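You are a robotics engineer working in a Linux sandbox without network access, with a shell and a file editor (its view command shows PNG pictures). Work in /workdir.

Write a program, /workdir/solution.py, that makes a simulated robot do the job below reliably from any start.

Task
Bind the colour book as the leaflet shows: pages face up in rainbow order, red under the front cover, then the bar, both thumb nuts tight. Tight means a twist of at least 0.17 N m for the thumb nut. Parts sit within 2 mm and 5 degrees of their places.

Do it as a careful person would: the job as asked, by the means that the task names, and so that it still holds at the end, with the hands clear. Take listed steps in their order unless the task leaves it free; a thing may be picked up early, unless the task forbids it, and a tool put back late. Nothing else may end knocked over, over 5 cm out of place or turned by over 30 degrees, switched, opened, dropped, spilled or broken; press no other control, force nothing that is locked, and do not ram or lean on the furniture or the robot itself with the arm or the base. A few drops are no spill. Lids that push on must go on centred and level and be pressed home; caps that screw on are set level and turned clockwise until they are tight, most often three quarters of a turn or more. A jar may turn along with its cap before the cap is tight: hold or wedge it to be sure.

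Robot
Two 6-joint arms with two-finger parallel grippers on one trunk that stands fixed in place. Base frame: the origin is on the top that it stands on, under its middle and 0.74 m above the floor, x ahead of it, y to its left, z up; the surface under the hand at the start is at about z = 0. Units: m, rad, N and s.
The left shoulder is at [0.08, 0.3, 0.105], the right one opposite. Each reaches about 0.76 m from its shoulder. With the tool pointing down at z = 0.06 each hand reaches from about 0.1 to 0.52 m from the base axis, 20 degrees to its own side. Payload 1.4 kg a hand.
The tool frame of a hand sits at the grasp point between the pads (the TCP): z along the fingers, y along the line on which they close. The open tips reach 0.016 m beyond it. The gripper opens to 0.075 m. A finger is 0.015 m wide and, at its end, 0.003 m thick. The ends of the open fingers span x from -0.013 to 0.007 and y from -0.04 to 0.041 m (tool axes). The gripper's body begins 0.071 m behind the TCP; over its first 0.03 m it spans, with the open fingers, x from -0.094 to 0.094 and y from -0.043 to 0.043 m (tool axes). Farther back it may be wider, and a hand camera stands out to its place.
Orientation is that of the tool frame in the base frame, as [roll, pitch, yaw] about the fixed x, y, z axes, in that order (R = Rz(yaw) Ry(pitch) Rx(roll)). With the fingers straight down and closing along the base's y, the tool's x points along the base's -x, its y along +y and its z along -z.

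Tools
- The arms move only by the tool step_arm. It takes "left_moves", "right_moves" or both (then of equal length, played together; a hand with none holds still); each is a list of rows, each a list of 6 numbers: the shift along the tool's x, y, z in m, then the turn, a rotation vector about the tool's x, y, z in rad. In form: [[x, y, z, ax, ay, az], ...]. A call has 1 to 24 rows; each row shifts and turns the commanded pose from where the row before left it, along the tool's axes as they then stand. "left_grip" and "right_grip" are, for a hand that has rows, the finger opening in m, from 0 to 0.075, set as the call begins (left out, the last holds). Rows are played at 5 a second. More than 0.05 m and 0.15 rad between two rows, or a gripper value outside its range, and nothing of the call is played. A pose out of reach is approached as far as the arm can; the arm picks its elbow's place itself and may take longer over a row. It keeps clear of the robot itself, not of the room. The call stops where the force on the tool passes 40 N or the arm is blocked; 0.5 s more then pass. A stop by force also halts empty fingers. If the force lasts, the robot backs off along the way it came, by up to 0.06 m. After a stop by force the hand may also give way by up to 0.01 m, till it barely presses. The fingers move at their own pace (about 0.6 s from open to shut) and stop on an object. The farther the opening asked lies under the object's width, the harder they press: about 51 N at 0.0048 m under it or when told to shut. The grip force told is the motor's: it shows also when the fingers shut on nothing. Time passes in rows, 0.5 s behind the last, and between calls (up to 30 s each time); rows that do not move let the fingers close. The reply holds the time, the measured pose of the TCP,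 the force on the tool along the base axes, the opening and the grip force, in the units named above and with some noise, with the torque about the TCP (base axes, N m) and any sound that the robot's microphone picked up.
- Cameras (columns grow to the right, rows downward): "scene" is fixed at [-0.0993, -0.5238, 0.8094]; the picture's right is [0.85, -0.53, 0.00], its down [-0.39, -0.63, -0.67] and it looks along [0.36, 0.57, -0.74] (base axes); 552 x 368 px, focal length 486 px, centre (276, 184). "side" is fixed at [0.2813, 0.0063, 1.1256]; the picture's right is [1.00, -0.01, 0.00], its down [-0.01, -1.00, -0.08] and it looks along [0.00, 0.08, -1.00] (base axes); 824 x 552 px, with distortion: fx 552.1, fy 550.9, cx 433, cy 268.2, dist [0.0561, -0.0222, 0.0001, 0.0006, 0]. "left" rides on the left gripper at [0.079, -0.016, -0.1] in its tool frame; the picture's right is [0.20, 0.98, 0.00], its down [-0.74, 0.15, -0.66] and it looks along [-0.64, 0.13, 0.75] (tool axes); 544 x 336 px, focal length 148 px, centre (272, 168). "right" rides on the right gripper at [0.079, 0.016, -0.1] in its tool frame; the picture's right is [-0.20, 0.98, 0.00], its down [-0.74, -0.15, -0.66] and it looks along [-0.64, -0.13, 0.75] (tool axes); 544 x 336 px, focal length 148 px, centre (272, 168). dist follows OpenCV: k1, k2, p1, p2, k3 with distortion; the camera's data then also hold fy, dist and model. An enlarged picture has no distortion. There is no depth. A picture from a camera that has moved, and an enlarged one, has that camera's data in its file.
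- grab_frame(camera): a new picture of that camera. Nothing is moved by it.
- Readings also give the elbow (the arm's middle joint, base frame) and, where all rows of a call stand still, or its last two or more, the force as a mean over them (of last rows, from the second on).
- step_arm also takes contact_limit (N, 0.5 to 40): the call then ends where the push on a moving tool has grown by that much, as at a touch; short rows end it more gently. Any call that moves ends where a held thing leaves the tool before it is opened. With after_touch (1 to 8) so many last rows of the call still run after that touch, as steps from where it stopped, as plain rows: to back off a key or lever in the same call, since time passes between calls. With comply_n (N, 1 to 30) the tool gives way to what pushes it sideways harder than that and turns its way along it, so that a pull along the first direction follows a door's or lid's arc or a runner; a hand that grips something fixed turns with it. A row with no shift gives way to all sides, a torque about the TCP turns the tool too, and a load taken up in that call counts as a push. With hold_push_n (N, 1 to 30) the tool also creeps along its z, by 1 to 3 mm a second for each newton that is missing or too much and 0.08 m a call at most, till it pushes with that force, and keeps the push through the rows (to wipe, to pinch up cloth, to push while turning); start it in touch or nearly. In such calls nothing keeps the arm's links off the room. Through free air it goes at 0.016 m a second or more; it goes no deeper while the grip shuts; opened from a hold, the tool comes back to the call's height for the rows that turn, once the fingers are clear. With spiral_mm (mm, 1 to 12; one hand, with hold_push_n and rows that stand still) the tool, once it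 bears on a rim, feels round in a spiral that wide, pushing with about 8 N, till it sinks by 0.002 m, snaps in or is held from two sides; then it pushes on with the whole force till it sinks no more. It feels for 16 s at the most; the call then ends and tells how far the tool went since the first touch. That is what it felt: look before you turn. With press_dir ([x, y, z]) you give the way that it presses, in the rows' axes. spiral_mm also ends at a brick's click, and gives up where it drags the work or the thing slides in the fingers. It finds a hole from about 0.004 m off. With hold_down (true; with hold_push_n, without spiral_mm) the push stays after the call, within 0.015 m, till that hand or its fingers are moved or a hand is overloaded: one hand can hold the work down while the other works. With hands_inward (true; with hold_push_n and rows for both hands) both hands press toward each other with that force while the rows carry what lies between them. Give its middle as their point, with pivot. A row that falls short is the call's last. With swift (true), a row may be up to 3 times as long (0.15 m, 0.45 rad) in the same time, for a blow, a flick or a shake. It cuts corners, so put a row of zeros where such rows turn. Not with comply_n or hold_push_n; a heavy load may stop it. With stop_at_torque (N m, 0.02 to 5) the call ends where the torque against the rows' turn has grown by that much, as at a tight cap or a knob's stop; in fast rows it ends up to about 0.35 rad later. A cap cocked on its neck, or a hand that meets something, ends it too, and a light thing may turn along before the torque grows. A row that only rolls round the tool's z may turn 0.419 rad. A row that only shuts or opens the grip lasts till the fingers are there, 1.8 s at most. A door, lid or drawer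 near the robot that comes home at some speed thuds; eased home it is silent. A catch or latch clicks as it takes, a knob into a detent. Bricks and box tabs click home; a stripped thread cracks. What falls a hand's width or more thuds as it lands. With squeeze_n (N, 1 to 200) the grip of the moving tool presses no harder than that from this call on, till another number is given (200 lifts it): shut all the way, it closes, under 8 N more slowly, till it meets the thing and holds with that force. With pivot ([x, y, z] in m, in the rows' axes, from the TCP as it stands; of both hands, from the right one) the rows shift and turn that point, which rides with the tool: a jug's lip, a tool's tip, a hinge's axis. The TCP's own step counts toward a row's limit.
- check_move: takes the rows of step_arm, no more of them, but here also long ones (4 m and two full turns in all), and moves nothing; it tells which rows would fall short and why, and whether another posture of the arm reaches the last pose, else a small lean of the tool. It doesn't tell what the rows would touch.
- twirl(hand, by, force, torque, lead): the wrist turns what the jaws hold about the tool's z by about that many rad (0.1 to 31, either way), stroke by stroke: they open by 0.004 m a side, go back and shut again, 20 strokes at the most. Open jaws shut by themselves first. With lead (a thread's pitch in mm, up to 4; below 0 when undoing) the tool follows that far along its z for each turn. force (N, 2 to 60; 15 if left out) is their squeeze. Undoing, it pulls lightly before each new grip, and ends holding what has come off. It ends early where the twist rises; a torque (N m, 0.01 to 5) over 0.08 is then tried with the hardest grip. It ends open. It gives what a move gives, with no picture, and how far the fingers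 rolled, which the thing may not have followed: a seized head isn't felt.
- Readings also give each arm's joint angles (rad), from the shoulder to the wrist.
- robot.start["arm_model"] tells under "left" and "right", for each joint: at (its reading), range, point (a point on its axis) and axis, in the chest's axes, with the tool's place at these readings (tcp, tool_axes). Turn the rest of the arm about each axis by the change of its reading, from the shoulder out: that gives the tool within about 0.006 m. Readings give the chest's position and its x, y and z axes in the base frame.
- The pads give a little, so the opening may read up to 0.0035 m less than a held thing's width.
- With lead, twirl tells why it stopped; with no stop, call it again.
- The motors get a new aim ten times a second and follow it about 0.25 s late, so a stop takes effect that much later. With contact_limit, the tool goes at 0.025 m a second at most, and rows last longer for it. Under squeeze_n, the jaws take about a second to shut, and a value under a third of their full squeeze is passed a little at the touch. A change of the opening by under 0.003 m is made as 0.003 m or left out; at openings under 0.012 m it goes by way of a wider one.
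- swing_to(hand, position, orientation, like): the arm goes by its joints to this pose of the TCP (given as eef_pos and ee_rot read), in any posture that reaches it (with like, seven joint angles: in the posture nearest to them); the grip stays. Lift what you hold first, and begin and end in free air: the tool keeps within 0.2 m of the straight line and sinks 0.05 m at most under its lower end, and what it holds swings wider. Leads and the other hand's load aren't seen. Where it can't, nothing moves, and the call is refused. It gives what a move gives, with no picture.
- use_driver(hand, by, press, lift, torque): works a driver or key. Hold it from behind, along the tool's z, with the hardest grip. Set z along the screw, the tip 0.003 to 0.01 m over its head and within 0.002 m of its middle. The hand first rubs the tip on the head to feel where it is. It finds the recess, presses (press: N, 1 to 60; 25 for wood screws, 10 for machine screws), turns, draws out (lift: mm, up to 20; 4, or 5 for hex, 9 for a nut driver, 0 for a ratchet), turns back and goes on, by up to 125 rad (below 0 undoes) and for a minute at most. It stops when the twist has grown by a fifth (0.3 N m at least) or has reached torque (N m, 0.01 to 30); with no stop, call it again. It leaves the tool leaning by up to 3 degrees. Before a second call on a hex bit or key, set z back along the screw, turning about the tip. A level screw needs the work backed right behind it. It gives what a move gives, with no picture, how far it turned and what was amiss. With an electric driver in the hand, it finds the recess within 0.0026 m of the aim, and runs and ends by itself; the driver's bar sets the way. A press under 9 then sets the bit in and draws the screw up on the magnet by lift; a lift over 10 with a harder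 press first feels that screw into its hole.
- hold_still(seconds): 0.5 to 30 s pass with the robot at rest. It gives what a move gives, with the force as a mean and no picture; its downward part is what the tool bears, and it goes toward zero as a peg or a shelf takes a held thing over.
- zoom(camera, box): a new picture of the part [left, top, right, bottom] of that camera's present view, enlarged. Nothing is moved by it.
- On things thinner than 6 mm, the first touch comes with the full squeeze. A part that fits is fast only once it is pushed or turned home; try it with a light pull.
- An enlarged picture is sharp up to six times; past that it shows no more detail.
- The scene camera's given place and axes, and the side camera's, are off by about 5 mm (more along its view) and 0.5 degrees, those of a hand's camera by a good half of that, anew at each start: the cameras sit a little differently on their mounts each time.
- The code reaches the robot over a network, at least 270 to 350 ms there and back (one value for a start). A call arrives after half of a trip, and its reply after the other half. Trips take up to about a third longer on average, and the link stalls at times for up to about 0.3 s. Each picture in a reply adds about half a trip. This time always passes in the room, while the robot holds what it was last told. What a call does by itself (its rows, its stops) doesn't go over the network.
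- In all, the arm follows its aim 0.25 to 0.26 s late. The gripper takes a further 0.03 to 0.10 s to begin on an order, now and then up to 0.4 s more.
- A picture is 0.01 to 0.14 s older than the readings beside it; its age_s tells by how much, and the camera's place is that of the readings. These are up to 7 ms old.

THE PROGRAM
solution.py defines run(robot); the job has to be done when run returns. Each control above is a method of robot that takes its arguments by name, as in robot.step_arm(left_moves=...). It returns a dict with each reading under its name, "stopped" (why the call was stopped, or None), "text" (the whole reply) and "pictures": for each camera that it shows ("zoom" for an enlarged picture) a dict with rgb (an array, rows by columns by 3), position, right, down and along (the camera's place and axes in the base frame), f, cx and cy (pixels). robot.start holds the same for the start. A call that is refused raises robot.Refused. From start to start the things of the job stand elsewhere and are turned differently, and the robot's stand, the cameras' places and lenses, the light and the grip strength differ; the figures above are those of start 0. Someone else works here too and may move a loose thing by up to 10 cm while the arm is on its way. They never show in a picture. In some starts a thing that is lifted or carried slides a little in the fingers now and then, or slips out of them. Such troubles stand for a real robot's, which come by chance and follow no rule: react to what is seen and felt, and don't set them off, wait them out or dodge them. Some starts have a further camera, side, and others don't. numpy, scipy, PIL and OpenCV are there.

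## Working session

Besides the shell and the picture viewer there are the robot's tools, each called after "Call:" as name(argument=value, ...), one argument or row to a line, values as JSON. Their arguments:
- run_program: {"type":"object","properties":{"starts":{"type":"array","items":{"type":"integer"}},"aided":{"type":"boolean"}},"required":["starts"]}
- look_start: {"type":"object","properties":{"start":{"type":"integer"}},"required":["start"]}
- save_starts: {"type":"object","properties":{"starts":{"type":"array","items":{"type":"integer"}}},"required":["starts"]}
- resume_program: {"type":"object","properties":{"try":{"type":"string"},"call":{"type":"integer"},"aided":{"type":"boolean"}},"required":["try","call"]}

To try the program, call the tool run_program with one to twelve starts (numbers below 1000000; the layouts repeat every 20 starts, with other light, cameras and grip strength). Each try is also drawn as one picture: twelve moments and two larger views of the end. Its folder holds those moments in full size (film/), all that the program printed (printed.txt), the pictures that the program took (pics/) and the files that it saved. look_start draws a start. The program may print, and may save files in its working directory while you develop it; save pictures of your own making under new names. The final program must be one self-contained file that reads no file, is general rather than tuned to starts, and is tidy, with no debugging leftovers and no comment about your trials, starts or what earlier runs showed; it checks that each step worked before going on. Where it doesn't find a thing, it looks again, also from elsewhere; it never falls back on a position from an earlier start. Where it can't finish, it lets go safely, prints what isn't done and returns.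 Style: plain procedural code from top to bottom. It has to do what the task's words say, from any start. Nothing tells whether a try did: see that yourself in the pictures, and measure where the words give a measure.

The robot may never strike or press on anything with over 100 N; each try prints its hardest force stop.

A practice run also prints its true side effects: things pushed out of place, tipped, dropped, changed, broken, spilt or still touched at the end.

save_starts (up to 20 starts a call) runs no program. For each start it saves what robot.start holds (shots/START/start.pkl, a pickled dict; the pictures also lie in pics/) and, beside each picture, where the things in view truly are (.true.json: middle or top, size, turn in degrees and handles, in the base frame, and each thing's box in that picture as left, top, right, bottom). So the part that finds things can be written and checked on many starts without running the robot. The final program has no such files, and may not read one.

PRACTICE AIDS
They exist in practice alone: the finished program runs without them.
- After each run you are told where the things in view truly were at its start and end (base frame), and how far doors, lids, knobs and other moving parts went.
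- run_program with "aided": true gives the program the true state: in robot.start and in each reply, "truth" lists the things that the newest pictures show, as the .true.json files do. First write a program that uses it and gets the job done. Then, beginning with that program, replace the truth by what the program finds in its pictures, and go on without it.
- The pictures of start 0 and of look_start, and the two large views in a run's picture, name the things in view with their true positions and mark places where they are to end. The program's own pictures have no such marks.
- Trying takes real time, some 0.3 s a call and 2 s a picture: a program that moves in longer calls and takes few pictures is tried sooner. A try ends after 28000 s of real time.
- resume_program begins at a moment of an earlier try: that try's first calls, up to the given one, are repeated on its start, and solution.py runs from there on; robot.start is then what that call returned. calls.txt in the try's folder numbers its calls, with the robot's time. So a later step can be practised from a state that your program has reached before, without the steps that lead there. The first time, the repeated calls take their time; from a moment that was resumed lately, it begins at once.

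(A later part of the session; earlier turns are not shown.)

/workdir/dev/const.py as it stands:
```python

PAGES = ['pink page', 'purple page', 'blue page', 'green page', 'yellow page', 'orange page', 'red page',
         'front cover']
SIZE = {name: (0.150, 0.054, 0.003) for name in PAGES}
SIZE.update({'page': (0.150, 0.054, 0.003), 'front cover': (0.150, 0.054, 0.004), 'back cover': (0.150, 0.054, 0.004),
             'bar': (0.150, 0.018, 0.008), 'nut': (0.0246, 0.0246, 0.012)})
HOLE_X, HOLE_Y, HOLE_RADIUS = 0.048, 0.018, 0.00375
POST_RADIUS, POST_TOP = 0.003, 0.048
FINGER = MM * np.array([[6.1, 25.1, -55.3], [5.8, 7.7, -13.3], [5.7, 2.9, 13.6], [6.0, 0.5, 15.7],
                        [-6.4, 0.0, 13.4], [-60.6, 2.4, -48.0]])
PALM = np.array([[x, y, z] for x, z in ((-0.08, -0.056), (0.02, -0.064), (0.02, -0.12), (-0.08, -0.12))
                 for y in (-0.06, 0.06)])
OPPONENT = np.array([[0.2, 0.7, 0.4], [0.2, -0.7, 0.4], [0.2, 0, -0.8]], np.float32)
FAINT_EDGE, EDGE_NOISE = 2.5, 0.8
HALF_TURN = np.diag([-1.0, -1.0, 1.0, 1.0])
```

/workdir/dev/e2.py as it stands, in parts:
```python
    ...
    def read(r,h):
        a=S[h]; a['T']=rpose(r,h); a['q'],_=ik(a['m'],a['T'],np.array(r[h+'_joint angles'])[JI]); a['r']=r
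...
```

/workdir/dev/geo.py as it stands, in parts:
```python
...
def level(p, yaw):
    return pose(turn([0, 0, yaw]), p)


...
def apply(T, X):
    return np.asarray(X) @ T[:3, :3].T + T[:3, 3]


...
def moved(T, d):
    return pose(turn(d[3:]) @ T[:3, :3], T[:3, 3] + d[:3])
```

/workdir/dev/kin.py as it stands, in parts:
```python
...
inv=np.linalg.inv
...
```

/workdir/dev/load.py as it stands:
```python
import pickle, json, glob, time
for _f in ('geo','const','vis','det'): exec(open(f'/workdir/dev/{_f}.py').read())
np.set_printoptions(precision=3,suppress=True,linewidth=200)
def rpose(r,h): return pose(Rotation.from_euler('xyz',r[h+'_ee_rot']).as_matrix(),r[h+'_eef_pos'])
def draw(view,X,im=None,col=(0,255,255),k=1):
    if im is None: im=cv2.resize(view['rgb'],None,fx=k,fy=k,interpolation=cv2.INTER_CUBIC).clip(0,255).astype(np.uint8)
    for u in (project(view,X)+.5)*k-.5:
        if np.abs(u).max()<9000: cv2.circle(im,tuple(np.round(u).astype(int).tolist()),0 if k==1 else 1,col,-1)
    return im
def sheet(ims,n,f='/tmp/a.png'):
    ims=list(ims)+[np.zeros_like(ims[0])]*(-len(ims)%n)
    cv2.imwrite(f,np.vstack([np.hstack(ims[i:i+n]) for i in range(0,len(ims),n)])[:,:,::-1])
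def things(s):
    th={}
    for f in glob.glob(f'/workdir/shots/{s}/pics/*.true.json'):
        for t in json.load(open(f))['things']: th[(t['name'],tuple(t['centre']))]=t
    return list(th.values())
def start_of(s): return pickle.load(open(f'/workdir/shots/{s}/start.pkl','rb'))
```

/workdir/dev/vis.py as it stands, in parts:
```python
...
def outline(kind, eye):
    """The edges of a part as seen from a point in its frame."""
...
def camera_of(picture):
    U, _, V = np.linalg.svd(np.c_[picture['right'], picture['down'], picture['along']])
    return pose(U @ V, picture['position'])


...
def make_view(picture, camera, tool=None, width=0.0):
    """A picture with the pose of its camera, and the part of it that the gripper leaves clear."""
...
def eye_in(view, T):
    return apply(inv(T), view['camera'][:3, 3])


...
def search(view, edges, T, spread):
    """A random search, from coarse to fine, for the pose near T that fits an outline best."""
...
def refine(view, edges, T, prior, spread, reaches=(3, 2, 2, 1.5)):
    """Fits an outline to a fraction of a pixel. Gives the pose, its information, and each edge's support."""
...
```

```bash
cd /workdir; cat dev/kin.py dev/e2.py
```

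```text
import numpy as np, cv2, time, json, pickle
from scipy.spatial.transform import Rotation as Rot
np.set_printoptions(precision=4,suppress=True,linewidth=200)
JI=[0,1,3,4,5,6]
def rv(v): return cv2.Rodrigues(np.asarray(v,float))[0]
def vr(R): return Rot.from_matrix(R).as_rotvec()
def T_(R,p):
    T=np.eye(4); T[:3,:3]=R; T[:3,3]=p; return T
inv=np.linalg.inv
def model(start,h):
    m=start['arm_model'][h]
    c=np.array([0,0,0.105])
    ax=np.array(m['axis'])[JI]; ax/=np.linalg.norm(ax,axis=1)[:,None]
    U,_,V=np.linalg.svd(np.array(m['tool_axes']).T)
    return dict(at=np.array(m['at'])[JI],axis=ax,point=np.array(m['point'])[JI]+c,range=np.array(m['range'])[JI],tool=T_(U@V,np.array(m['tcp'])+c))
def fk(m,q,jac=False):
    T=np.eye(4); A=[];P=[]
    for a,p,d in zip(m['axis'],m['point'],q-m['at']):
        A.append(T[:3,:3]@a); P.append(T[:3,:3]@p+T[:3,3])
        R=rv(a*d); T=T@T_(R,p-R@p)
    T=T@m['tool']
    if not jac: return T
    A=np.array(A);P=np.array(P)
    return T,np.vstack([np.cross(A,T[:3,3]-P).T,A.T])
def err(Ta,Tb): return np.r_[Ta[:3,3]-Tb[:3,3],vr(Ta[:3,:3]@Tb[:3,:3].T)]
def ik(m,T,q,n=60):
    q=q.copy()
    for i in range(n):
        Tc,J=fk(m,q,True); e=err(T,Tc)
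        if np.abs(e).max()<1e-6: break
        d=np.linalg.solve(J.T@J+1e-5*np.eye(6),J.T@e)
        q=np.clip(q+d*min(1,0.4/np.abs(d).max()),*m['range'].T)
    return q,np.abs(e).max()<1e-4
def rpose(r,h): return T_(Rot.from_euler('xyz',r[h+'_ee_rot']).as_matrix(),r[h+'_eef_pos'])
def down(yaw,p,tilt=0):
    return T_(rv([0,0,yaw])@np.diag([-1.,1,-1])@rv([0,tilt,0]),p)
def rows_between(Ta,Tb,n):
    out=[];e=err(Tb,Ta);prev=Ta
    for i in range(1,n+1):
        T=T_(rv(e[3:]*i/n)@Ta[:3,:3],Ta[:3,3]+e[:3]*i/n)
        D=inv(prev)@T; out.append(np.r_[D[:3,3],vr(D[:3,:3])].tolist()); prev=T
    return out
def run(robot):
    th={t['name']:t for t in robot.start['truth']}
    S={}; log=[]
    for h in ('left','right'):
        S[h]=dict(m=model(robot.start,h),fp=np.array([6,22,13,20,18,15])*1e-3,fm=-np.array([6,26,22,15,18,15])*1e-3)
        S[h]['q']=S[h]['m']['at']
    def read(r,h):
        a=S[h]; a['T']=rpose(r,h); a['q'],_=ik(a['m'],a['T'],np.array(r[h+'_joint angles'])[JI]); a['r']=r
    def swing(h,T):
        r=robot.swing_to(hand=h,position=T[:3,3].tolist(),orientation=Rot.from_matrix(T[:3,:3]).as_euler('xyz').tolist())
        S[h]['cmd']=T; read(r,h)
    def play(h,qs,z=1,**k):
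        a=S[h]; rows=[]
        for q in qs:
            T=fk(a['m'],q); e=err(T,a['cmd'])
            rows+=rows_between(a['cmd'],T,int(np.ceil(max(np.linalg.norm(e[:3])/0.049,np.linalg.norm(e[3:])/0.149,0.1)))); a['cmd']=T
        rows+=[[0]*6]*z
        a['qc']=qs[-1]
        while rows:
            r=robot.step_arm(**{h+'_moves':rows[:24]},**k); rows=rows[24:]
        read(r,h)
    def move(h,T,tag,step=0.025,minn=2,**k):
        a=S[h]; e=err(T,a['T']); n=max(minn,int(np.ceil(max(np.linalg.norm(e[:3])/step,np.linalg.norm(e[3:])/0.12))))
        qs=[a['q']]
        for i in range(1,n+1):
            q,ok=ik(a['m'],T_(rv(e[3:]*i/n)@a['T'][:3,:3],a['T'][:3,3]+e[:3]*i/n),qs[-1]); qs.append(q)
        if not ok or np.minimum(q-a['m']['range'][:,0],a['m']['range'][:,1]-q).min()<0.05: return False
        qs=np.array(qs); d=np.diff(qs,axis=0); s=np.zeros(6); out=[]; pos=qs[0].copy()
        for q in qs[1:]:
            mv=np.abs(q-pos)>0.002; s=np.where(mv,np.sign(q-pos),s); pos=np.where(mv,q,pos)
            out.append(q+np.where(s>0,a['fp'],np.where(s<0,a['fm'],(a['fp']+a['fm'])/2)))
        play(h,out,**k)
        log.append(dict(tag=tag,h=h,goal=T,q0=qs[0],qg=qs[-1],qc=a['qc'],q=a['q'],T=a['T'],s=s,dl=d[-1],F=a['r'][h+'_ft_force'],M=a['r'][h+'_ft_torque']))
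        return True
    def pic(h): log[-1]['pic']=robot.grab_frame(camera=h)['pictures'][h]
    def zoom(h,box): log[-1].setdefault('zoom',[]).append(robot.zoom(camera=h,box=box)['pictures']['zoom'])
    rng=np.random.default_rng(1)
    for h,names in (('left',['yellow page','pink page','red page','green page']),('right',['blue page','front cover','orange page','purple page'])):
        swing(h,down(0,[0.38,0.29 if h=='left' else -0.29,0.11],-0.2))
        for n in names:
            t=th[n]
            if move(h,down(np.radians(t['yaw']),[*t['centre'][:2],0.07],-0.17),n):
                pic(h); zoom(h,[136,20,408,188])
        k=0
        c=np.mean([th[n]['centre'] for n in names],0)
        while k<12:
            T=down(rng.uniform(-1.5,1.5),[c[0]+rng.uniform(-0.1,0.03),c[1]+rng.uniform(-0.15,0.15),rng.uniform(0.09,0.16)],-rng.uniform(0,0.3))
            if move(h,T,'rand'): pic(h); k+=1
        if h=='right':
            move(h,down(0,[0.3,-0.3,0.1]),'x')
            t=th['thumb nut']
            for z in (0.08,0.05):
                move(h,down(0,[*t['centre'][:2],z]),'nut'); pic(h); zoom(h,[204,70,340,154])
            continue
        move(h,down(0,[0.3,0.3,0.1]),'x')
        b=th['binding bar']; by=np.radians((b['yaw']+180)%180-180)
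        if move(h,down(by,[*b['centre'][:2],0.06]),'bar'): pic(h); zoom(h,[136,20,408,188])
        c=th['back cover']; cy=np.radians(c['yaw'])
        T=down(cy,[*c['centre'][:2],0.08],-0.17)
        move(h,T,'cover'); pic(h); zoom(h,[136,20,408,188]); zoom(h,[240,20,330,190])
        q0=S[h]['q'].copy()
        for j in (0,3,4,5):
            for sg in (1,-1):
                q=q0.copy(); q[j]+=sg*0.03; move(h,fk(S[h]['m'],q),'aside')
                move(h,fk(S[h]['m'],q0),f'back{j}{sg}'); zoom(h,[136,0,408,168])
        move(h,down(0,[0.2,c['centre'][1]*0.5+0.03,0.08]),'free')
        for w in (0.054,0.025,0.018,0.0,0.075):
            robot.step_arm(left_moves=[[0]*6]*3,left_grip=w); log.append(dict(tag=f'w{w}',h=h)); pic(h); zoom(h,[181,100,362,212])
        move(h,down(0,[0.3,0.3,0.1]),'x')
    pickle.dump((robot.start['arm_model'],robot.start['truth'],log),open('log.pkl','wb'))
```

View /workdir/start0/pics/000_side.png

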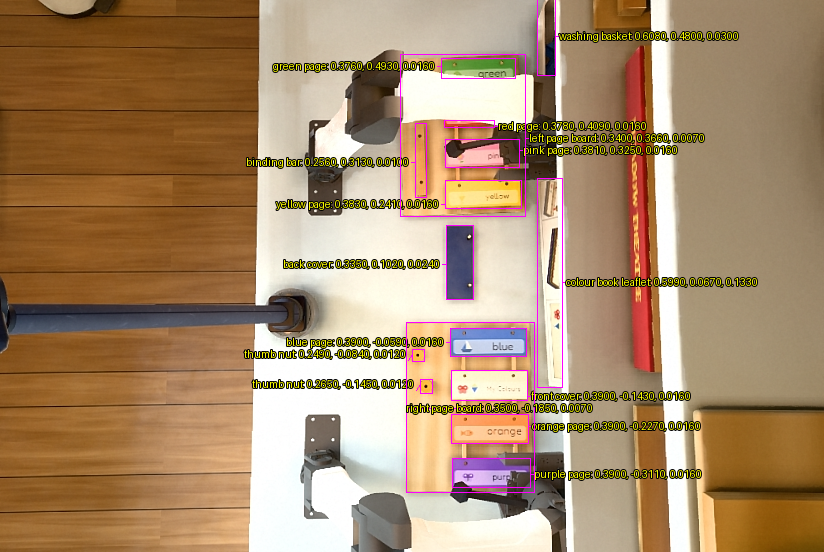

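View /workdir/start0/pics/000_scene.png

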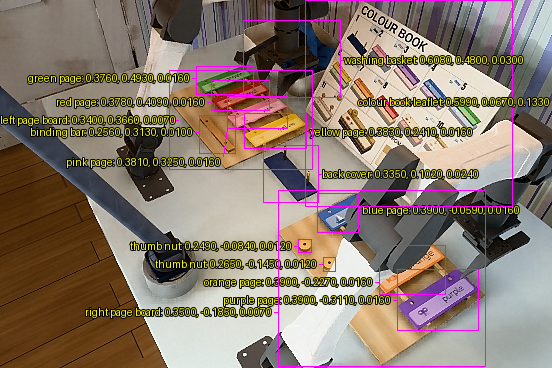

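```bash
cd /workdir; ls runs/006_start0 runs/006_start0/pics | head -30; python3 -c "
import pickle
m,t,log=pickle.load(open('runs/006_start0/log.pkl','rb'))
print(m['left'])
for x in t: print(x)
print([ (e['tag'],e['h'],'pic' in e,len(e.get('zoom',[]))) for e in log])
"
```

```text
runs/006_start0:
calls.txt
film
film.png
log.pkl
pics
printed.txt
solution.py

runs/006_start0/pics:
000_left.json
000_left.png
000_right.json
000_right.png
000_scene.json
000_scene.png
000_side.json
000_side.png
003_left.json
003_left.png
004_zoom.json
004_zoom.png
007_left.json
007_left.png
008_zoom.json
008_zoom.png
010_left.json
010_left.png
011_zoom.json
011_zoom.png
{'at': [0.01134, 0.43476, 0.0, 1.34024, 1.36205, 1.54863, 0.01798], 'range': [[-2.58309, 3.01942], [-1.53589, 2.05949], [0.0, 0.0], [0.03491, 3.05433], [-1.53589, 1.53589], [0.03491, 3.10669], [-2.05949, 2.05949]], 'point': [[0.06, 0.3, -0.0409], [0.08, 0.2997, 0.0], [0.08, 0.2997, 0.0], [0.1912, 0.2985, 0.2395], [0.4432, 0.2956, 0.2486], [0.4831, 0.2952, 0.1748], [0.4437, 0.2949, 0.1393]], 'axis': [[0.0, 0.0, -1.0], [0.0114, 0.9999, 0.0], [0.0, 0.0, 0.0], [0.0114, 0.9999, 0.0], [0.0114, 0.9999, 0.0], [0.9999, -0.0114, 0.0048], [-0.0045, 0.0222, 0.9997]], 'slides': [False, False, False, False, False, False, False], 'tcp': [0.4003, 0.2917, 0.0081], 'tool_axes': [[-1.0, -0.0066, -0.0044], [-0.0065, 0.9997, -0.0222], [0.0045, -0.0222, -0.9997]]}
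{'name': 'back cover', 'centre': [0.335, 0.102, 0.024], 'size': [0.15, 0.054, 0.048], 'yaw': -90.0, 'tilt': 0, 'foot_top_z': [0.0, 0.048]}
{'name': 'pink page', 'centre': [0.381, 0.325, 0.016], 'size': [0.15, 0.054, 0.003], 'yaw': 2.0, 'tilt': 0, 'foot_top_z': [0.014, 0.017]}
{'name': 'purple page', 'centre': [0.39, -0.311, 0.016], 'size': [0.15, 0.054, 0.003], 'yaw': 0.0, 'tilt': 0, 'foot_top_z': [0.014, 0.017]}
{'name': 'blue page', 'centre': [0.39, -0.059, 0.016], 'size': [0.15, 0.054, 0.003], 'yaw': 0.0, 'tilt': 0, 'foot_top_z': [0.014, 0.017]}
{'name': 'green page', 'centre': [0.376, 0.493, 0.016], 'size': [0.15, 0.054, 0.003], 'yaw': 2.0, 'tilt': 0, 'foot_top_z': [0.014, 0.017]}
{'name': 'yellow page', 'centre': [0.383, 0.241, 0.016], 'size': [0.15, 0.054, 0.003], 'yaw': 2.0, 'tilt': 0, 'foot_top_z': [0.014, 0.017]}
{'name': 'orange page', 'centre': [0.39, -0.227, 0.016], 'size': [0.15, 0.054, 0.003], 'yaw': 0.0, 'tilt': 0, 'foot_top_z': [0.014, 0.017]}
{'name': 'red page', 'centre': [0.378, 0.409, 0.016], 'size': [0.15, 0.054, 0.003], 'yaw': 2.0, 'tilt': 0, 'foot_top_z': [0.014, 0.017]}
{'name': 'front cover', 'centre': [0.39, -0.143, 0.016], 'size': [0.15, 0.054, 0.004], 'yaw': 0.0, 'tilt': 0, 'foot_top_z': [0.014, 0.018]}
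{'name': 'binding bar', 'centre': [0.256, 0.313, 0.01], 'size': [0.15, 0.018, 0.008], 'yaw': -88.0, 'tilt': 0, 'foot_top_z': [0.006, 0.014]}
{'name': 'thumb nut', 'centre': [0.249, -0.084, 0.012], 'size': [0.025, 0.025, 0.012], 'yaw': 60.0, 'tilt': 0, 'foot_top_z': [0.006, 0.018]}
{'name': 'thumb nut', 'centre': [0.265, -0.145, 0.012], 'size': [0.025, 0.025, 0.012], 'yaw': 180.0, 'tilt': 0, 'foot_top_z': [0.006, 0.018]}
{'name': 'left page board', 'centre': [0.34, 0.366, 0.007], 'size': [0.33, 0.25, 0.014], 'yaw': -88.0, 'tilt': 0, 'foot_top_z': [0.0, 0.014]}
{'name': 'right page board', 'centre': [0.35, -0.185, 0.007], 'size': [0.33, 0.25, 0.014], 'yaw': -90.0, 'tilt': 0, 'foot_top_z': [0.0, 0.014]}
{'name': 'colour book leaflet', 'centre': [0.599, 0.067, 0.133], 'size': [0.42, 0.193, 0.265], 'yaw': -88.0, 'tilt': 0, 'foot_top_z': [0.0, 0.265]}
{'name': 'washing basket', 'centre': [0.608, 0.48, 0.03], 'size': [0.3, 0.216, 0.06], 'yaw': -90.0, 'tilt': 0, 'foot_top_z': [0.0, 0.06]}
[('yellow page', 'left', True, 1), ('pink page', 'left', True, 1), ('red page', 'left', True, 1), ('green page', 'left', True, 1), ('rand', 'left', True, 0), ('rand', 'left', True, 0), ('rand', 'left', True, 0), ('rand', 'left', True, 0), ('rand', 'left', True, 0), ('rand', 'left', True, 0), ('rand', 'left', True, 0), ('rand', 'left', True, 0), ('rand', 'left', True, 0), ('rand', 'left', True, 0), ('rand', 'left', True, 0), ('rand', 'left', True, 0), ('x', 'left', False, 0), ('bar', 'left', True, 1), ('cover', 'left', True, 2), ('aside', 'left', False, 0), ('back01', 'left', False, 1), ('aside', 'left', False, 0), ('back0-1', 'left', False, 1), ('aside', 'left', False, 0), ('back31', 'left', False, 1), ('aside', 'left', False, 0), ('back3-1', 'left', False, 1), ('aside', 'left', False, 0), ('back41',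 'left', False, 1), ('aside', 'left', False, 0), ('back4-1', 'left', False, 1), ('aside', 'left', False, 0), ('back51', 'left', False, 1), ('aside', 'left', False, 0), ('back5-1', 'left', False, 1), ('free', 'left', False, 0), ('w0.054', 'left', True, 1), ('w0.025', 'left', True, 1), ('w0.018', 'left', True, 1), ('w0.0', 'left', True, 1), ('w0.075', 'left', True, 1), ('x', 'left', False, 0), ('blue page', 'right', True, 1), ('front cover', 'right', True, 1), ('orange page', 'right', True, 1), ('purple page', 'right', True, 1), ('rand', 'right', True, 0), ('rand', 'right', True, 0), ('rand', 'right', True, 0), ('rand', 'right', True, 0), ('rand', 'right', True, 0), ('rand', 'right', True, 0), ('rand', 'right', True, 0), ('rand', 'right', True, 0), ('rand', 'right', True, 0), ('rand', 'right', True, 0), ('rand', 'right', True, 0), ('rand', 'right', True, 0), ('x', 'right', False, 0), ('nut', 'right', True, 1), ('nut', 'right', True, 1)]
```

```bash
cd /workdir; sed -i 's/HOLE_X, HOLE_Y, HOLE_RADIUS = 0.048, 0.018, 0.00375/HOLE_X, HOLE_Y, HOLE_RADIUS = 0.048, 0.018, 0.0035/' dev/const.py
cat > dev/cal1.py <<'E'
exec(open('/workdir/dev/load.py').read())
import sys
out={}
for s in (0,1,3,8):
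    am,truth,log=pickle.load(open(f'runs/006_start{s}/log.pkl','rb'))
    th={t['name']:t for t in truth}
    st=start_of(s)
    obs=[]
    for h in ('left','right'):
        X0=inv(rpose(st,h))@camera_of(st['pictures'][h])
        corr=np.zeros(6)
        for i,e in enumerate(log):
            if e['h']!=h or 'T' not in e: continue
            pics=([e['pic']] if 'pic' in e else [])+[z for z in e.get('zoom',[]) if z['f']<400]
            for k,p in enumerate(pics):
                C=camera_of(p); tool=C@inv(X0)
                v=make_view(p,C,tool,0.075)
                names=['yellow page','pink page','red page','green page'] if h=='left' else ['blue page','front cover','orange page','purple page']
                if e['tag'].startswith('back') or e['tag']=='cover': names=['back cover']
                if e['tag'] in th: names=[e['tag']]
                if e['tag'] in('bar','nut'): continue
                kind='back cover' if names==['back cover'] else 'page'
                Ts={n:level([*th[n]['centre'][:2],0.004 if n=='back cover' else th[n]['foot_top_z'][1]],th[n]['yaw']*DEG) for n in names}
                # all four together, as one rigid thing
                ref=Ts[names[len(names)//2]]
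                ed=[]
                for j,n in enumerate(names):
                    o=outline(kind if n!='front cover' else n,eye_in(v,Ts[n])); D=inv(ref)@Ts[n]
                    ed.append(np.c_[apply(D,o[:,:3]),o[:,3:6]@D[:3,:3].T,o[:,6]+10*j])
                ed=np.vstack(ed)
                sp=[.008,.008,.005,.05,.05,.05]
                T=search(v,ed,ref,sp)
                for n in names:
                    G=T@inv(ref)@Ts[n]
                    Tn,info,sup=refine(v,outline(kind if n!='front cover' else n,eye_in(v,G)),G,G,[.003,.003,.003,.03,.03,.03])
                    sides=[sup[k] for k in sup if k<4]
                    if len(sides)==4 and min(sides)>0.6 and np.mean(sides)>.75:
                        obs.append(dict(h=h,i=i,k=k,tag=e['tag'],name=n,C=C,tool=tool,T=Tn,info=info,q=e['q'],s=e['s'],qc=e['qc'],truth=Ts[n],f=p['f']))
    print(s,len(obs),flush=True)
    out[s]=(am,obs)
pickle.dump(out,open('/tmp/cal.pkl','wb'))
E
time python3 dev/cal1.py
```

```text
0 95
1 92
3 95
8 93
real	0m33.445s
user	0m33.243s
sys	0m1.695s
```

```bash
cd /workdir; cat > dev/cal2.py <<'E'
exec(open('/workdir/dev/load.py').read())
K={}; exec(open('/workdir/dev/kin.py').read(),K)
np.set_printoptions(precision=1,suppress=True,linewidth=200)
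D=pickle.load(open('/tmp/cal.pkl','rb'))
def grav(m,q):
    # torques of unit masses at the wrist and at the tool, elbow
    T,J=K['fk'](m,q,True)
    c=T[:3,3]-0.11*T[:3,2]
    Jc=J[:3]+np.cross(J[3:].T,c-T[:3,3]).T
    return -Jc[2]
for s,(am,obs) in D.items():
  for h in ('left','right'):
    m=K['model'](dict(arm_model=am),h)
    O=[o for o in obs if o['h']==h]
    names=sorted({o['name'] for o in O})
    for o in O:
        o['q2'],_=K['ik'](m,o['tool'],o['q']); o['g']=grav(m,o['q2'])
        o['W']=np.linalg.cholesky(inv(inv(o['info']+np.eye(6)*1e-3)+np.diag([1e-4]*3+[1e-3]*3)**2)).T
    X0=inv(O[0]['tool'])@O[0]['C']
    def res(x,use,raw=False):
        off,cam,flex,bl,base,parts=x[:6],x[6:12],x[12:18],x[18:24],x[24:30],x[30:].reshape(-1,6)
        r=[]
        for o in O:
            C=moved(np.eye(4),base)@K['fk'](m,o['q2']+off+flex*o['g']+bl*o['s'])@moved(X0,cam)
            P=moved(o['truth'],parts[names.index(o['name'])])
            g=gap(o['C']@inv(C)@P,o['T'])
            r.append(g if raw else o['W']@g)
        if raw: return np.array(r)
        pr=np.r_[off/0.04,cam/[.003,.003,.003,.006,.006,.006],flex/(0.1 if 'f' in use else 1e-6),bl/(0.01 if 'b' in use else 1e-6),base/(np.array([.003]*3+[.02]*3) if 'B' in use else 1e-6),(parts/[4e-4,4e-4,2e-4,1e-3,1e-3,5e-3]).ravel()]
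        return np.r_[np.concatenate(r),pr]
    for use in ('','f','fb','fbB'):
        f=least_squares(res,np.zeros(30+6*len(names)),args=(use,),x_scale=.01,loss='soft_l1',max_nfev=8)
        r=res(f.x,use,True)*1e3; x=f.x*1e3
        print(s,h,use.ljust(3),len(O),'cost %.0f'%f.cost,'rms',np.sqrt((r**2).mean(0)),'off',x[:6],'cam',x[6:12], *(['flex',x[12:18]] if 'f' in use else []),*(['bl',x[18:24]] if 'b' in use else []),*(['base',x[24:30]] if 'B' in use else []),flush=True)
E
time python3 dev/cal2.py
```

```text
0 left     53 cost 716 rms [ 0.9  1.5  0.9 15.6  6.6  3.9] off [-7.5  3.2  4.8  4.8  0.4 11.8] cam [ -5.4  -0.8   1.6  -1.7   2.1 -11.5]
0 left f   53 cost 618 rms [ 0.8  1.3  0.9 14.6  7.5  4.2] off [-7.5  4.1  6.   5.   1.  13.2] cam [ -4.9  -1.1   0.5  -2.    2.7 -12.9] flex [-0.   1.   1.7  0.2 -0.1  0. ]
0 left fb  53 cost 402 rms [ 0.7  0.7  0.8 16.7  6.2  2.8] off [-7.3  3.1  3.2  4.  -0.3 12.9] cam [ -5.3  -1.    2.5  -1.1   2.  -12.7] flex [ 0.   0.9  0.9  0.   0.  -0. ] bl [-4.4 -1.1  0.1 -0.8 -1.3 -1.5]
0 left fbB 53 cost 1124 rms [ 1.3  0.9  1.  18.2 10.7 22.9] off [-2.7  1.2  1.7  1.6  0.2  3.4] cam [-2.7 -1.   2.1 -0.   0.2 -3.3] flex [-0.   0.4  0.4 -0.   0.  -0. ] bl [-3.5 -0.6  0.1 -0.5  1.7 -0.6] base [ 1.6  0.2 -1.4  0.1  0.5  2.2]
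0 right     42 cost 1631 rms [ 1.5  3.6  2.4 16.1 35.2  4.5] off [-7.3  3.7  7.7  9.3  2.5  3.5] cam [ 4.3 -2.3 -4.5  3.6  4.9  3.9]
0 right f   42 cost 1256 rms [ 1.1  3.2  1.8 14.8 24.8  4.5] off [-7.   5.3 10.  12.8  1.5  3.8] cam [ 3.2 -1.3 -6.4  5.6  7.8  4. ] flex [-0.   0.7  2.6 -0.  -0.   0. ]
0 right fb  42 cost 1161 rms [ 1.7  2.4  1.4 15.1 27.3  5.1] off [-7.1  4.6  9.  11.8  1.3  2.9] cam [ 2.7 -1.4 -6.3  4.7  7.   3.1] flex [-0.   0.6  2.3 -0.1  0.   0. ] bl [-6.6 -3.5 -0.   3.9 -1.6 -3.4]
0 right fbB 42 cost 1673 rms [ 1.5  3.4  2.8 19.1 45.4  8.5] off [-2.1  1.7  3.9  4.4  0.4  1. ] cam [ 4.8 -2.4 -1.8  1.7  2.3  1.4] flex [-0.   0.3  0.9 -0.  -0.   0. ] bl [-5.2 -2.  -0.5  1.9 -0.4 -0.7] base [-0.9 -4.1  1.1 -0.5  0.8 -2.7]
1 left     54 cost 643 rms [ 1.   1.4  0.9 19.7  7.3  4. ] off [ 4.1  3.3  6.1  5.4  2.8 -3.5] cam [-2.   4.   4.3 -1.4  2.9  3. ]
1 left f   54 cost 641 rms [ 1.   1.4  0.9 19.6  7.4  4. ] off [ 4.1  3.1  6.   5.4  2.9 -3.5] cam [-2.1  4.   4.2 -1.4  2.9  3. ] flex [ 0.   0.6  1.6  0.1 -0.  -0. ]
1 left fb  54 cost 489 rms [ 0.6  0.9  1.1 19.1  6.4  4.4] off [ 3.1  3.8  5.3  3.5  3.8 -4.5] cam [-0.8  3.   4.8 -1.   2.3  4.1] flex [-0.   0.9  1.6  0.2 -0.   0. ] bl [-3.7 -1.7 -0.5 -1.7 -1.2 -2.4]
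1 left fbB 54 cost 660 rms [ 0.7  1.1  1.5 20.5  6.3  3.6] off [ 1.7  1.8  3.2  2.8  1.8 -2.6] cam [ 0.6  2.8  1.5 -0.7  1.5  2.2] flex [-0.   0.4  0.8 -0.   0.   0. ] bl [-4.4 -0.8 -0.  -1.6  0.6 -0.9] base [ 0.9 -0.5 -2.1 -0.4  1.4 -2. ]
1 right     38 cost 1016 rms [ 1.7  2.4  2.  12.2 30.   4.7] off [ 2.4 -3.4 -7.1 -8.7  1.7  2.1] cam [ 0.7  0.1  1.  -0.5 -4.5  2.1]
1 right f   38 cost 1015 rms [ 1.7  2.4  2.  12.1 29.9  4.7] off [ 2.4 -3.3 -6.9 -8.6  1.6  2.1] cam [ 0.8  0.   1.1 -0.5 -4.4  2.1] flex [ 0.  -0.7 -1.6  0.1  0.   0. ]
1 right fb  38 cost 976 rms [ 1.5  2.   1.8 10.2 29.5  4.6] off [ 3.  -3.6 -6.5 -7.8  1.6  2.3] cam [ 0.5  1.   1.1 -0.7 -4.8  2.2] flex [-0.  -0.8 -1.6  0.1  0.   0. ] bl [-0.6  0.  -0.1 -2.8 -4.4  0.8]
1 right fbB 38 cost 1096 rms [ 2.   1.9  2.  11.9 36.8  5.5] off [ 0.1 -1.9 -3.9 -4.4  1.3  1.3] cam [-0.6  1.2 -0.3 -0.9 -2.4  1.1] flex [ 0.  -0.4 -0.9  0.   0.   0. ] bl [ 1.   0.4  0.7 -2.2 -3.3  0.9] base [-0.3  2.8 -0.3  0.2 -1.7  0.2]
3 left     54 cost 2185 rms [ 2.4  2.   2.8 39.   9.9 23.3] off [  3.    4.7   6.5   6.1  11.5 -12.9] cam [-4.   0.5  0.4 -4.3  0.9 12.8]
3 left f   54 cost 2144 rms [ 2.2  1.9  2.2 38.7  9.9 21.6] off [  3.2   4.    6.4   6.5  11.6 -13.7] cam [-4.1  0.2 -1.6 -4.4  0.7 13.6] flex [-0.   0.8  1.6 -0.   0.1 -0. ]
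3 left fb  54 cost 2714 rms [ 3.4  1.9  2.5 47.3 14.7 36.9] off [ 0.3  2.8  3.4  3.1  7.2 -7.3] cam [-2.1  2.7  0.8 -2.8  0.5  7. ] flex [ 0.   0.8  0.8 -0.   0.1 -0. ] bl [-5.  -2.   0.5  0.7  1.1 -0.9]
3 left fbB 54 cost 2574 rms [ 3.3  1.8  2.5 46.4 14.  33.2] off [ 2.3  2.7  4.3  4.1  4.9 -6.6] cam [-1.2  1.7  0.1 -2.5  0.4  6.4] flex [-0.   0.7  1.1 -0.   0.1  0. ] bl [-4.6 -2.   0.4  0.6  0.9 -1. ] base [ 2.6  3.6 -0.4  2.9  1.  -2.8]
3 right     41 cost 1493 rms [ 4.1  2.5  1.2 19.5 10.9 22. ] off [-23.2  -1.1   2.7   3.4  -0.3  31.4] cam [ 4.3 12.6 -2.3 -1.9  0.6 29.8]
3 right f   41 cost 1492 rms [ 4.1  2.5  1.2 19.6 10.9 22. ] off [-23.2  -1.1   2.6   3.3  -0.3  31.4] cam [ 4.2 12.6 -2.3 -1.9  0.5 29.8] flex [-0.  -0.   0.7  0.1  0.  -0. ]
3 right fb  41 cost 1252 rms [ 3.2  1.7  1.2 18.7 11.6 23.7] off [-22.1  -1.3   1.9   2.9  -1.8  30.5] cam [ 3.9 10.1 -2.  -2.7  0.3 29.1] flex [ 0.   0.   0.6  0.1  0.  -0. ] bl [-5.6 -0.8 -1.3  1.1  0.1 -5.4]
3 right fbB 41 cost 3271 rms [ 6.7  3.3  1.9 25.3 16.8 81.6] off [-5.2 -0.6  0.5  0.5 -0.1  7.6] cam [ 1.8  7.6 -0.3 -1.6 -0.4  6.6] flex [-0.  -0.1  0.1  0.   0.  -0. ] bl [-5.8 -0.4  0.9  0.6  1.  -1.4] base [-1.4 -2.9  0.2  0.9 -1.  -5.8]
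8 left     56 cost 1727 rms [ 1.8  2.6  1.9 26.3 32.  20.8] off [-3.4 -2.1 -2.9 -2.5  1.2  3.1] cam [-1.6  0.6 -2.5 -0.5 -1.7 -3.1]
8 left f   56 cost 1717 rms [ 1.7  2.6  1.9 26.3 31.8 20.7] off [-3.5 -2.1 -2.9 -2.5  1.2  3.1] cam [-1.6  0.5 -2.5 -0.5 -1.7 -3.1] flex [ 0.  -0.4 -0.7  0.  -0.   0. ]
8 left fb  56 cost 1654 rms [ 1.5  2.3  1.9 26.1 32.1 21.2] off [-3.4 -2.  -2.8 -2.4  1.4  2.8] cam [-2.1  0.4 -2.5 -0.5 -1.8 -2.8] flex [ 0.  -0.4 -0.7  0.  -0.   0. ] bl [ 1.9 -0.  -0.6 -1.8 -1.4  0.2]
8 left fbB 56 cost 1198 rms [ 1.2  2.1  1.7 25.5 27.2 14.2] off [-3.9 -2.1 -3.9 -4.3  1.2  4.3] cam [-2.5 -1.5 -0.6 -0.4 -2.3 -4.1] flex [-0.  -0.4 -0.9  0.1 -0.   0. ] bl [ 0.1  1.  -0.8 -2.3 -2.9  0.4] base [ 0.1  0.6  0.5  0.7 -2.   3.9]
8 right     37 cost 478 rms [ 1.4  0.7  1.4 26.2  7.4  4.9] off [-1.5  0.8 -0.5 -1.5 -3.6  3. ] cam [ 1.7  2.1  3.4 -2.5  1.3  2.7]
8 right f   37 cost 476 rms [ 1.4  0.7  1.4 26.1  7.4  4.9] off [-1.5  0.8 -0.5 -1.5 -3.7  3. ] cam [ 1.7  2.1  3.3 -2.5  1.3  2.7] flex [ 0.   0.4 -0.   0.1 -0.1 -0. ]
8 right fb  37 cost 437 rms [ 1.5  0.5  1.3 25.4  6.8  4.2] off [-1.8  0.8  0.  -1.3 -4.3  3.3] cam [ 1.2  2.3  3.5 -3.3  1.2  3. ] flex [-0.   0.4  0.1  0.1 -0.1 -0. ] bl [-0.8 -0.3 -1.   0.1 -2.1 -0.4]
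8 right fbB 37 cost 417 rms [ 1.4  0.9  1.3 23.6  7.3  4.2] off [-1.1  0.  -0.8 -1.5 -4.4  3.3] cam [ 1.   2.3  1.3 -3.4  0.9  3.1] flex [-0.   0.2 -0.1  0.1 -0.1 -0. ] bl [-0.7  0.1 -1.3  0.1 -2.2 -0.1] base [ 0.5 -0.6 -2.3  1.4  0.9 -1. ]
real	1m35.735s
user	1m56.477s
sys	0m0.040s
```

```bash
cd /workdir; cat > dev/cal2.py <<'E'
exec(open('/workdir/dev/load.py').read())
import sys
K={}; exec(open('/workdir/dev/kin.py').read(),K)
np.set_printoptions(precision=1,suppress=True,linewidth=250)
D=pickle.load(open('/tmp/cal.pkl','rb'))
def skew(v): return np.array([[0,-v[2],v[1]],[v[2],0,-v[0]],[-v[1],v[0],0]])
def carry(a,b):
    A=np.eye(6); A[:3,3:]=-skew(b-a); return A
def grav(m,q):
    T,J=K['fk'](m,q,True)
    c=T[:3,3]-0.11*T[:3,2]
    return -(carry(T[:3,3],c)@J)[2]
def fit(m,O,use):
    names=sorted({o['name'] for o in O})
    X0=inv(O[0]['tool'])@O[0]['C']
    n=36+6*len(names)
    sig=np.r_[[0.04]*6,[.003,.003,.003,.006,.006,.006],[0.1 if 'f' in use else 1e-7]*6,[0.01 if 'b' in use else 1e-7]*6,np.array([.003]*3+[.02]*3)*(1 if 'B' in use else 1e-5),[0.03 if 's' in use else 1e-7]*6,np.tile([4e-4,4e-4,2e-4,1e-3,1e-3,5e-3],len(names))]
    x=np.zeros(n)
    for it in range(14):
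        H=np.diag(1/sig**2); b=-x/sig**2; R=[]; chi=[]
        off,cam,flex,bl,base,sc,parts=x[:6],x[6:12],x[12:18],x[18:24],x[24:30],x[30:36],x[36:].reshape(-1,6)
        for o in O:
            dq=o['q2']-m['at']
            T,J=K['fk'](m,o['q2']+off+flex*o['g']+bl*o['s']+sc*dq,True)
            T=moved(np.eye(4),base)@T; C=T@moved(X0,cam)
            k=names.index(o['name']); P=moved(o['truth'],parts[k])
            F=C@inv(o['C']); g=gap(F@o['T'],P); p=P[:3,3]
            Jq=carry(T[:3,3],p)@J; A=np.zeros((6,n))
            A[:,:6]=Jq; A[:,12:18]=Jq*o['g']; A[:,18:24]=Jq*o['s']; A[:,30:36]=Jq*dq
            A[:,6:12]=carry(C[:3,3],p)@np.kron(np.eye(2),T[:3,:3]); A[:,24:30]=carry(np.zeros(3),p); A[:,36+6*k:42+6*k]=-np.eye(6)
            c=g@o['W']@g; w=1/(1+c/(12 if it>3 else 1000))
            H+=w*A.T@o['W']@A; b-=w*A.T@o['W']@g; R.append(g); chi.append(c)
        x+=np.linalg.solve(H,b)
    return x,np.array(R),np.array(chi),np.sqrt(np.diag(inv(H)))
if __name__=='__main__':
 for s,(am,obs) in D.items():
  for h in ('left','right'):
    m=K['model'](dict(arm_model=am),h)
    O=[o for o in obs if o['h']==h]
    for o in O:
        o['q2'],_=K['ik'](m,o['tool'],o['q']); o['g']=grav(m,o['q2'])
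        o['W']=inv(inv(o['info']+np.eye(6)*1e-3)+np.diag([2e-4]*3+[1e-3]*3)**2)
    for use in sys.argv[1:]:
        x,r,chi,sd=fit(m,O,use); x*=1e3
        print(s,h[0],use.ljust(3),'chi %.1f %.1f'%(np.median(chi),np.percentile(chi,85)),'mad',1.48*np.median(np.abs(r),0)*1e3,'off',x[:6],'cam',x[6:12], *(['flex',x[12:18]] if 'f' in use else []),*(['bl',x[18:24]] if 'b' in use else []),*(['base',x[24:30]] if 'B' in use else []),*(['sc',x[30:36]] if 's' in use else []),flush=True)
E
time python3 dev/cal2.py - b fb | sed 's/  */ /g'
```

```text
0 l - chi 24.4 111.0 mad [ 0.6 1.2 0.8 15. 8.5 3.6] off [-3.2 11.2 5.1 1.9 3.9 23.4] cam [-6.3 0.6 -0.7 1.4 3.5 -0.4]
0 l b chi 9.1 33.5 mad [0.4 0.6 0.4 9.4 7.5 1.8] off [ 3.2 13.9 -3.9 6.8 9.9 30.6] cam [-5. 2. 0.7 6. 3.8 -1.4] bl [-4.7 -1.5 -0.2 -1.4 -1.5 -2.3]
0 l fb chi 9.9 26.0 mad [ 0.4 0.6 0.5 10. 5.9 1.6] off [ 2.1 13.1 -30.5 19.5 9.5 31.1] cam [-4.3 1.4 3.4 5.2 1.9 -1.1] flex [ 0. 3.6 68.6 93. -76.6 -2.5] bl [-4.8 -1.5 -0.2 -1.5 -0.9 -2.4]
0 r - chi 64.3 629.5 mad [ 1. 2.1 1.5 22.3 8. 4.8] off [-28.5 10.3 0.4 26.9 -4.3 -6.7] cam [-0.2 2.5 -8.4 14.5 22.9 -1.4]
0 r b chi 44.0 228.5 mad [ 1. 1.8 1. 15.1 10.8 5.4] off [-26.7 26.8 -16.9 38.3 -12.6 -6.1] cam [ 1. 1.8 -9. 12.1 12.7 -0.9] bl [-7.6 -3.9 -0.8 1.4 -2.6 -3.1]
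0 r fb chi 15.7 121.7 mad [ 0.9 1.1 1.1 16.3 9.6 2.8] off [-27.8 57.2 -67.1 67.2 3.1 -11.1] cam [ 3.9 2.1 -7.2 -2.4 9.6 -1. ] flex [ 0. -58.5 109.8 419.4 -282.4 0.9] bl [-6.8 -2.2 -0. 0.9 -0.6 0.2]
1 l - chi 28.7 98.4 mad [ 0.6 1.2 0.8 15.2 8.7 3.5] off [12.5 1.3 6.1 6. 8.7 -6.1] cam [-1.4 4.3 4.8 4.2 2.6 -1.9]
1 l b chi 12.0 33.2 mad [ 0.4 0.7 0.6 11.1 10.9 2.2] off [13.6 8.9 4.4 2.3 13.8 -6.4] cam [-0.2 3.7 3.1 6. 0.9 -1.7] bl [-4.6 -2. -0.3 -1.9 -0.6 -2. ]
1 l fb chi 12.6 29.7 mad [ 0.6 0.6 0.6 12.4 12.2 2.2] off [13.2 17.6 -8.5 16.8 13.3 -5.5] cam [ 1.1 3.3 5.6 4.6 -0.4 -1.6] flex [ 0. -16.8 -7.6 144.4 48.8 10.3] bl [-4.8 -1.8 -0.1 -1.7 -0.6 -2.3]
1 r - chi 26.1 78.4 mad [ 1.2 1.1 1.4 15.8 6.1 2.5] off [ 25.8 -8.2 19.2 -43.3 27.6 16.9] cam [ 2.1 -3.1 -1.7 -3.2 -9.9 2.1]
1 r b chi 20.0 66.5 mad [ 0.5 0.9 1.2 12.4 5.5 2.4] off [ 28.2 -11.9 24. -43.7 29. 22.3] cam [ 1. -2.8 -1.6 -4.7 -9.4 2. ] bl [ 0.4 -0.1 0.9 0.6 -4.6 -0.3]
1 r fb chi 12.3 43.9 mad [0.4 1. 0.6 9.2 5.2 2.6] off [ 27.7 -62.3 53.8 -53.7 25.4 20.3] cam [-0.4 -1.3 1.2 4.2 -0.8 1.1] flex [ 0. 87.4 -54.1 -12.5 63.9 1.6] bl [ 0.3 -1. -0.2 -0.3 -5. -1. ]
3 l - chi 49.0 146.6 mad [ 0.7 1.4 1.3 16.6 18.1 5.4] off [ -1.8 24.4 -8.7 16. 27.6 -53.9] cam [ -4.3 -6. -4. -11.4 6.4 4.4]
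3 l b chi 18.7 83.3 mad [ 0.6 1. 0.8 14.2 12.4 3.1] off [ 5.4 24.2 -10.7 15.7 34.3 -46.8] cam [-3.5 -3.7 -3.4 -4.4 6.7 3.1] bl [-4.7 -1.8 -0.5 -0.3 -0.9 -2.9]
3 l fb chi 20.1 71.4 mad [ 0.6 1.1 0.7 13.5 8.1 3.4] off [ 7.5 22.9 -49.5 27.1 37.7 -43.3] cam [-2.1 -3.4 -0.3 -0.9 8.2 2.8] flex [ 0. 0.7 116. 79.1 68.9 -1.2] bl [-5.2 -1.9 -0.3 -0.5 -0.4 -3.4]
3 r - chi 32.2 99.9 mad [ 1. 1.8 0.6 15.3 5.6 4.1] off [-15.4 -7.8 5.6 4.5 -6.1 102. ] cam [-0.2 1.1 -1.9 4.8 14.1 1.7]
3 r b chi 10.0 24.4 mad [ 0.7 0.4 0.6 11.8 5.4 1.8] off [-17.2 -0.8 1.2 9.5 -10.9 101.4] cam [ 0.3 1.5 -2.2 5.5 6.3 1.6] bl [-3.7 -0.6 0.5 -0.5 -3.1 -1.1]
3 r fb chi 6.7 21.1 mad [ 0.6 0.5 0.6 12. 4.4 1.7] off [-17. -10.2 0.5 22.1 -6.8 98.9] cam [ 1.3 1.5 0. 1.9 10.9 1.6] flex [ 0. 25.9 -35.1 338. 87.6 6.4] bl [-3.7 -1.1 0.2 -0.5 -2.9 -1.2]
8 l - chi 21.4 65.0 mad [ 0.6 0.9 1.1 15.9 11.6 2.2] off [ 7.2 -15.9 19.2 -33.2 18.7 37.9] cam [ 2.1 2.8 -2.4 3.7 -9. -2.4]
8 l b chi 14.4 32.4 mad [ 0.4 0.7 1.4 12.8 10.6 2.3] off [ 8.2 -17.2 18.5 -28.2 21.7 39.2] cam [ 1.1 2.8 -1.5 4.4 -11.7 -2.3] bl [-1.7 -0.2 -0.9 -1.7 -4. 0.6]
8 l fb chi 8.7 24.1 mad [ 0.4 0.6 0.7 11.1 8.1 2.6] off [ 5.9 -76.9 63.5 -39.3 19.3 37.3] cam [-1.1 2.1 -0.1 1.6 9.7 -1.8] flex [ 0. 114.3 -108.8 230.2 244.7 0. ] bl [-1.2 -0.9 -0.4 -1.1 -3.9 -1.1]
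8 r - chi 9.3 32.1 mad [ 0.5 0.5 1.1 15.9 6.5 3.9] off [-10.7 -3.7 14.2 -17.6 -21.4 12.8] cam [ 0.1 1.8 1.3 6.7 4.6 -0.6]
8 r b chi 4.7 12.5 mad [ 0.4 0.3 0.9 13.2 6.4 2.4] off [-10.1 -3.6 17.5 -19.7 -20.9 11.4] cam [-0.6 1.3 0.7 0.3 2.8 -0.4] bl [-2.3 -0.6 -0.7 0.3 -2.6 -0.9]
8 r fb chi 4.3 8.4 mad [ 0.4 0.4 0.8 13.7 5.5 2.2] off [ -9.9 -22.6 19.9 -17.2 -21.3 10.2] cam [-0.6 1.6 2.7 1.9 10. -0.6] flex [ 0. 36. -10.2 126.7 148.8 3. ] bl [-2.3 -1. -0.8 -0.2 -2.6 -1.1]
real	0m4.412s
user	0m4.552s
sys	0m0.044s
```

```bash
cd /workdir; cat > /tmp/t.py <<'E'
exec(open('/workdir/dev/load.py').read())
ims=[]
for s in (0,1,3):
    am,truth,log=pickle.load(open(f'runs/006_start{s}/log.pkl','rb'))
    e=[e for e in log if e['tag']=='cover'][0]
    ims+=[z['rgb'] for z in e['zoom']]
sheet(ims,2)
E
python3 /tmp/t.py; head -c 1500 runs/006_start0/calls.txt; python3 -c "
import pickle
s=pickle.load(open('shots/0/start.pkl','rb')); print(s.keys()); print(s['pictures']['left'].keys())"
```

```text
1 1.1 s swing_to
2 2.8 s step_arm
3 3.2 s grab_frame
4 3.7 s zoom
5 5.8 s step_arm
6 6.2 s grab_frame
7 6.7 s zoom
8 8.7 s step_arm
9 9.2 s grab_frame
10 9.8 s zoom
11 11.8 s step_arm
12 12.2 s grab_frame
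13 12.7 s zoom
14 16.1 s step_arm
15 16.5 s grab_frame
16 18.5 s step_arm
17 18.9 s grab_frame
18 22.2 s step_arm
19 22.6 s grab_frame
20 25.7 s step_arm
21 26.1 s grab_frame
22 29.1 s step_arm
23 29.5 s grab_frame
24 31.5 s step_arm
25 31.9 s grab_frame
26 34.4 s step_arm
27 34.7 s grab_frame
28 38.4 s step_arm
29 38.8 s grab_frame
30 41.8 s step_arm
31 42.1 s grab_frame
32 44.2 s step_arm
33 44.5 s grab_frame
34 47.4 s step_arm
35 47.8 s grab_frame
36 51.4 s step_arm
37 51.8 s grab_frame
38 54.4 s step_arm
39 58.3 s step_arm
40 58.7 s grab_frame
41 59.2 s zoom
42 62.5 s step_arm
43 62.9 s grab_frame
44 63.5 s zoom
45 64.0 s zoom
46 65.6 s step_arm
47 67.0 s step_arm
48 67.4 s zoom
49 69.1 s step_arm
50 70.6 s step_arm
51 70.9 s zoom
52 72.5 s step_arm
53 74.0 s step_arm
54 74.4 s zoom
55 76.0 s step_arm
56 77.5 s step_arm
57 77.9 s zoom
58 79.5 s step_arm
59 81.0 s step_arm
60 81.3 s zoom
61 83.0 s step_arm
62 84.5 s step_arm
63 84.9 s zoom
64 86.5 s step_arm
65 88.0 s step_arm
66 88.4 s zoom
67 90.0 s step_arm
68 91.5 s step_arm
69 91.8 s zoom
70 95.9 s step_arm
71 97.5 s step_arm
72 97.9 s grab_frame
73 98.4 s zoom
74 100.3 s step_arm
75 100.7 s grab_frame
76 101.2 s zoom
77 103.2 s step_arm
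78 103.6 s grab_frame
79 104.1 s zoom
80 106.0 s step_arm
81 106.4 s grab_frame
dict_keys(['stopped', 'text', 'clock', 'left_eef_pos', 'left_ee_rot', 'left_ft_force', 'left_ft_torque', 'left_width', 'left_gripper_force', 'left_joint angles', 'left_elbow', 'right_eef_pos', 'right_ee_rot', 'right_ft_force', 'right_ft_torque', 'right_width', 'right_gripper_force', 'right_joint angles', 'right_elbow', 'chest position', 'chest axes', 'pictures', 'arm_model'])
dict_keys(['position', 'right', 'down', 'along', 'f', 'cx', 'cy', 'age_s', 'rgb'])
```

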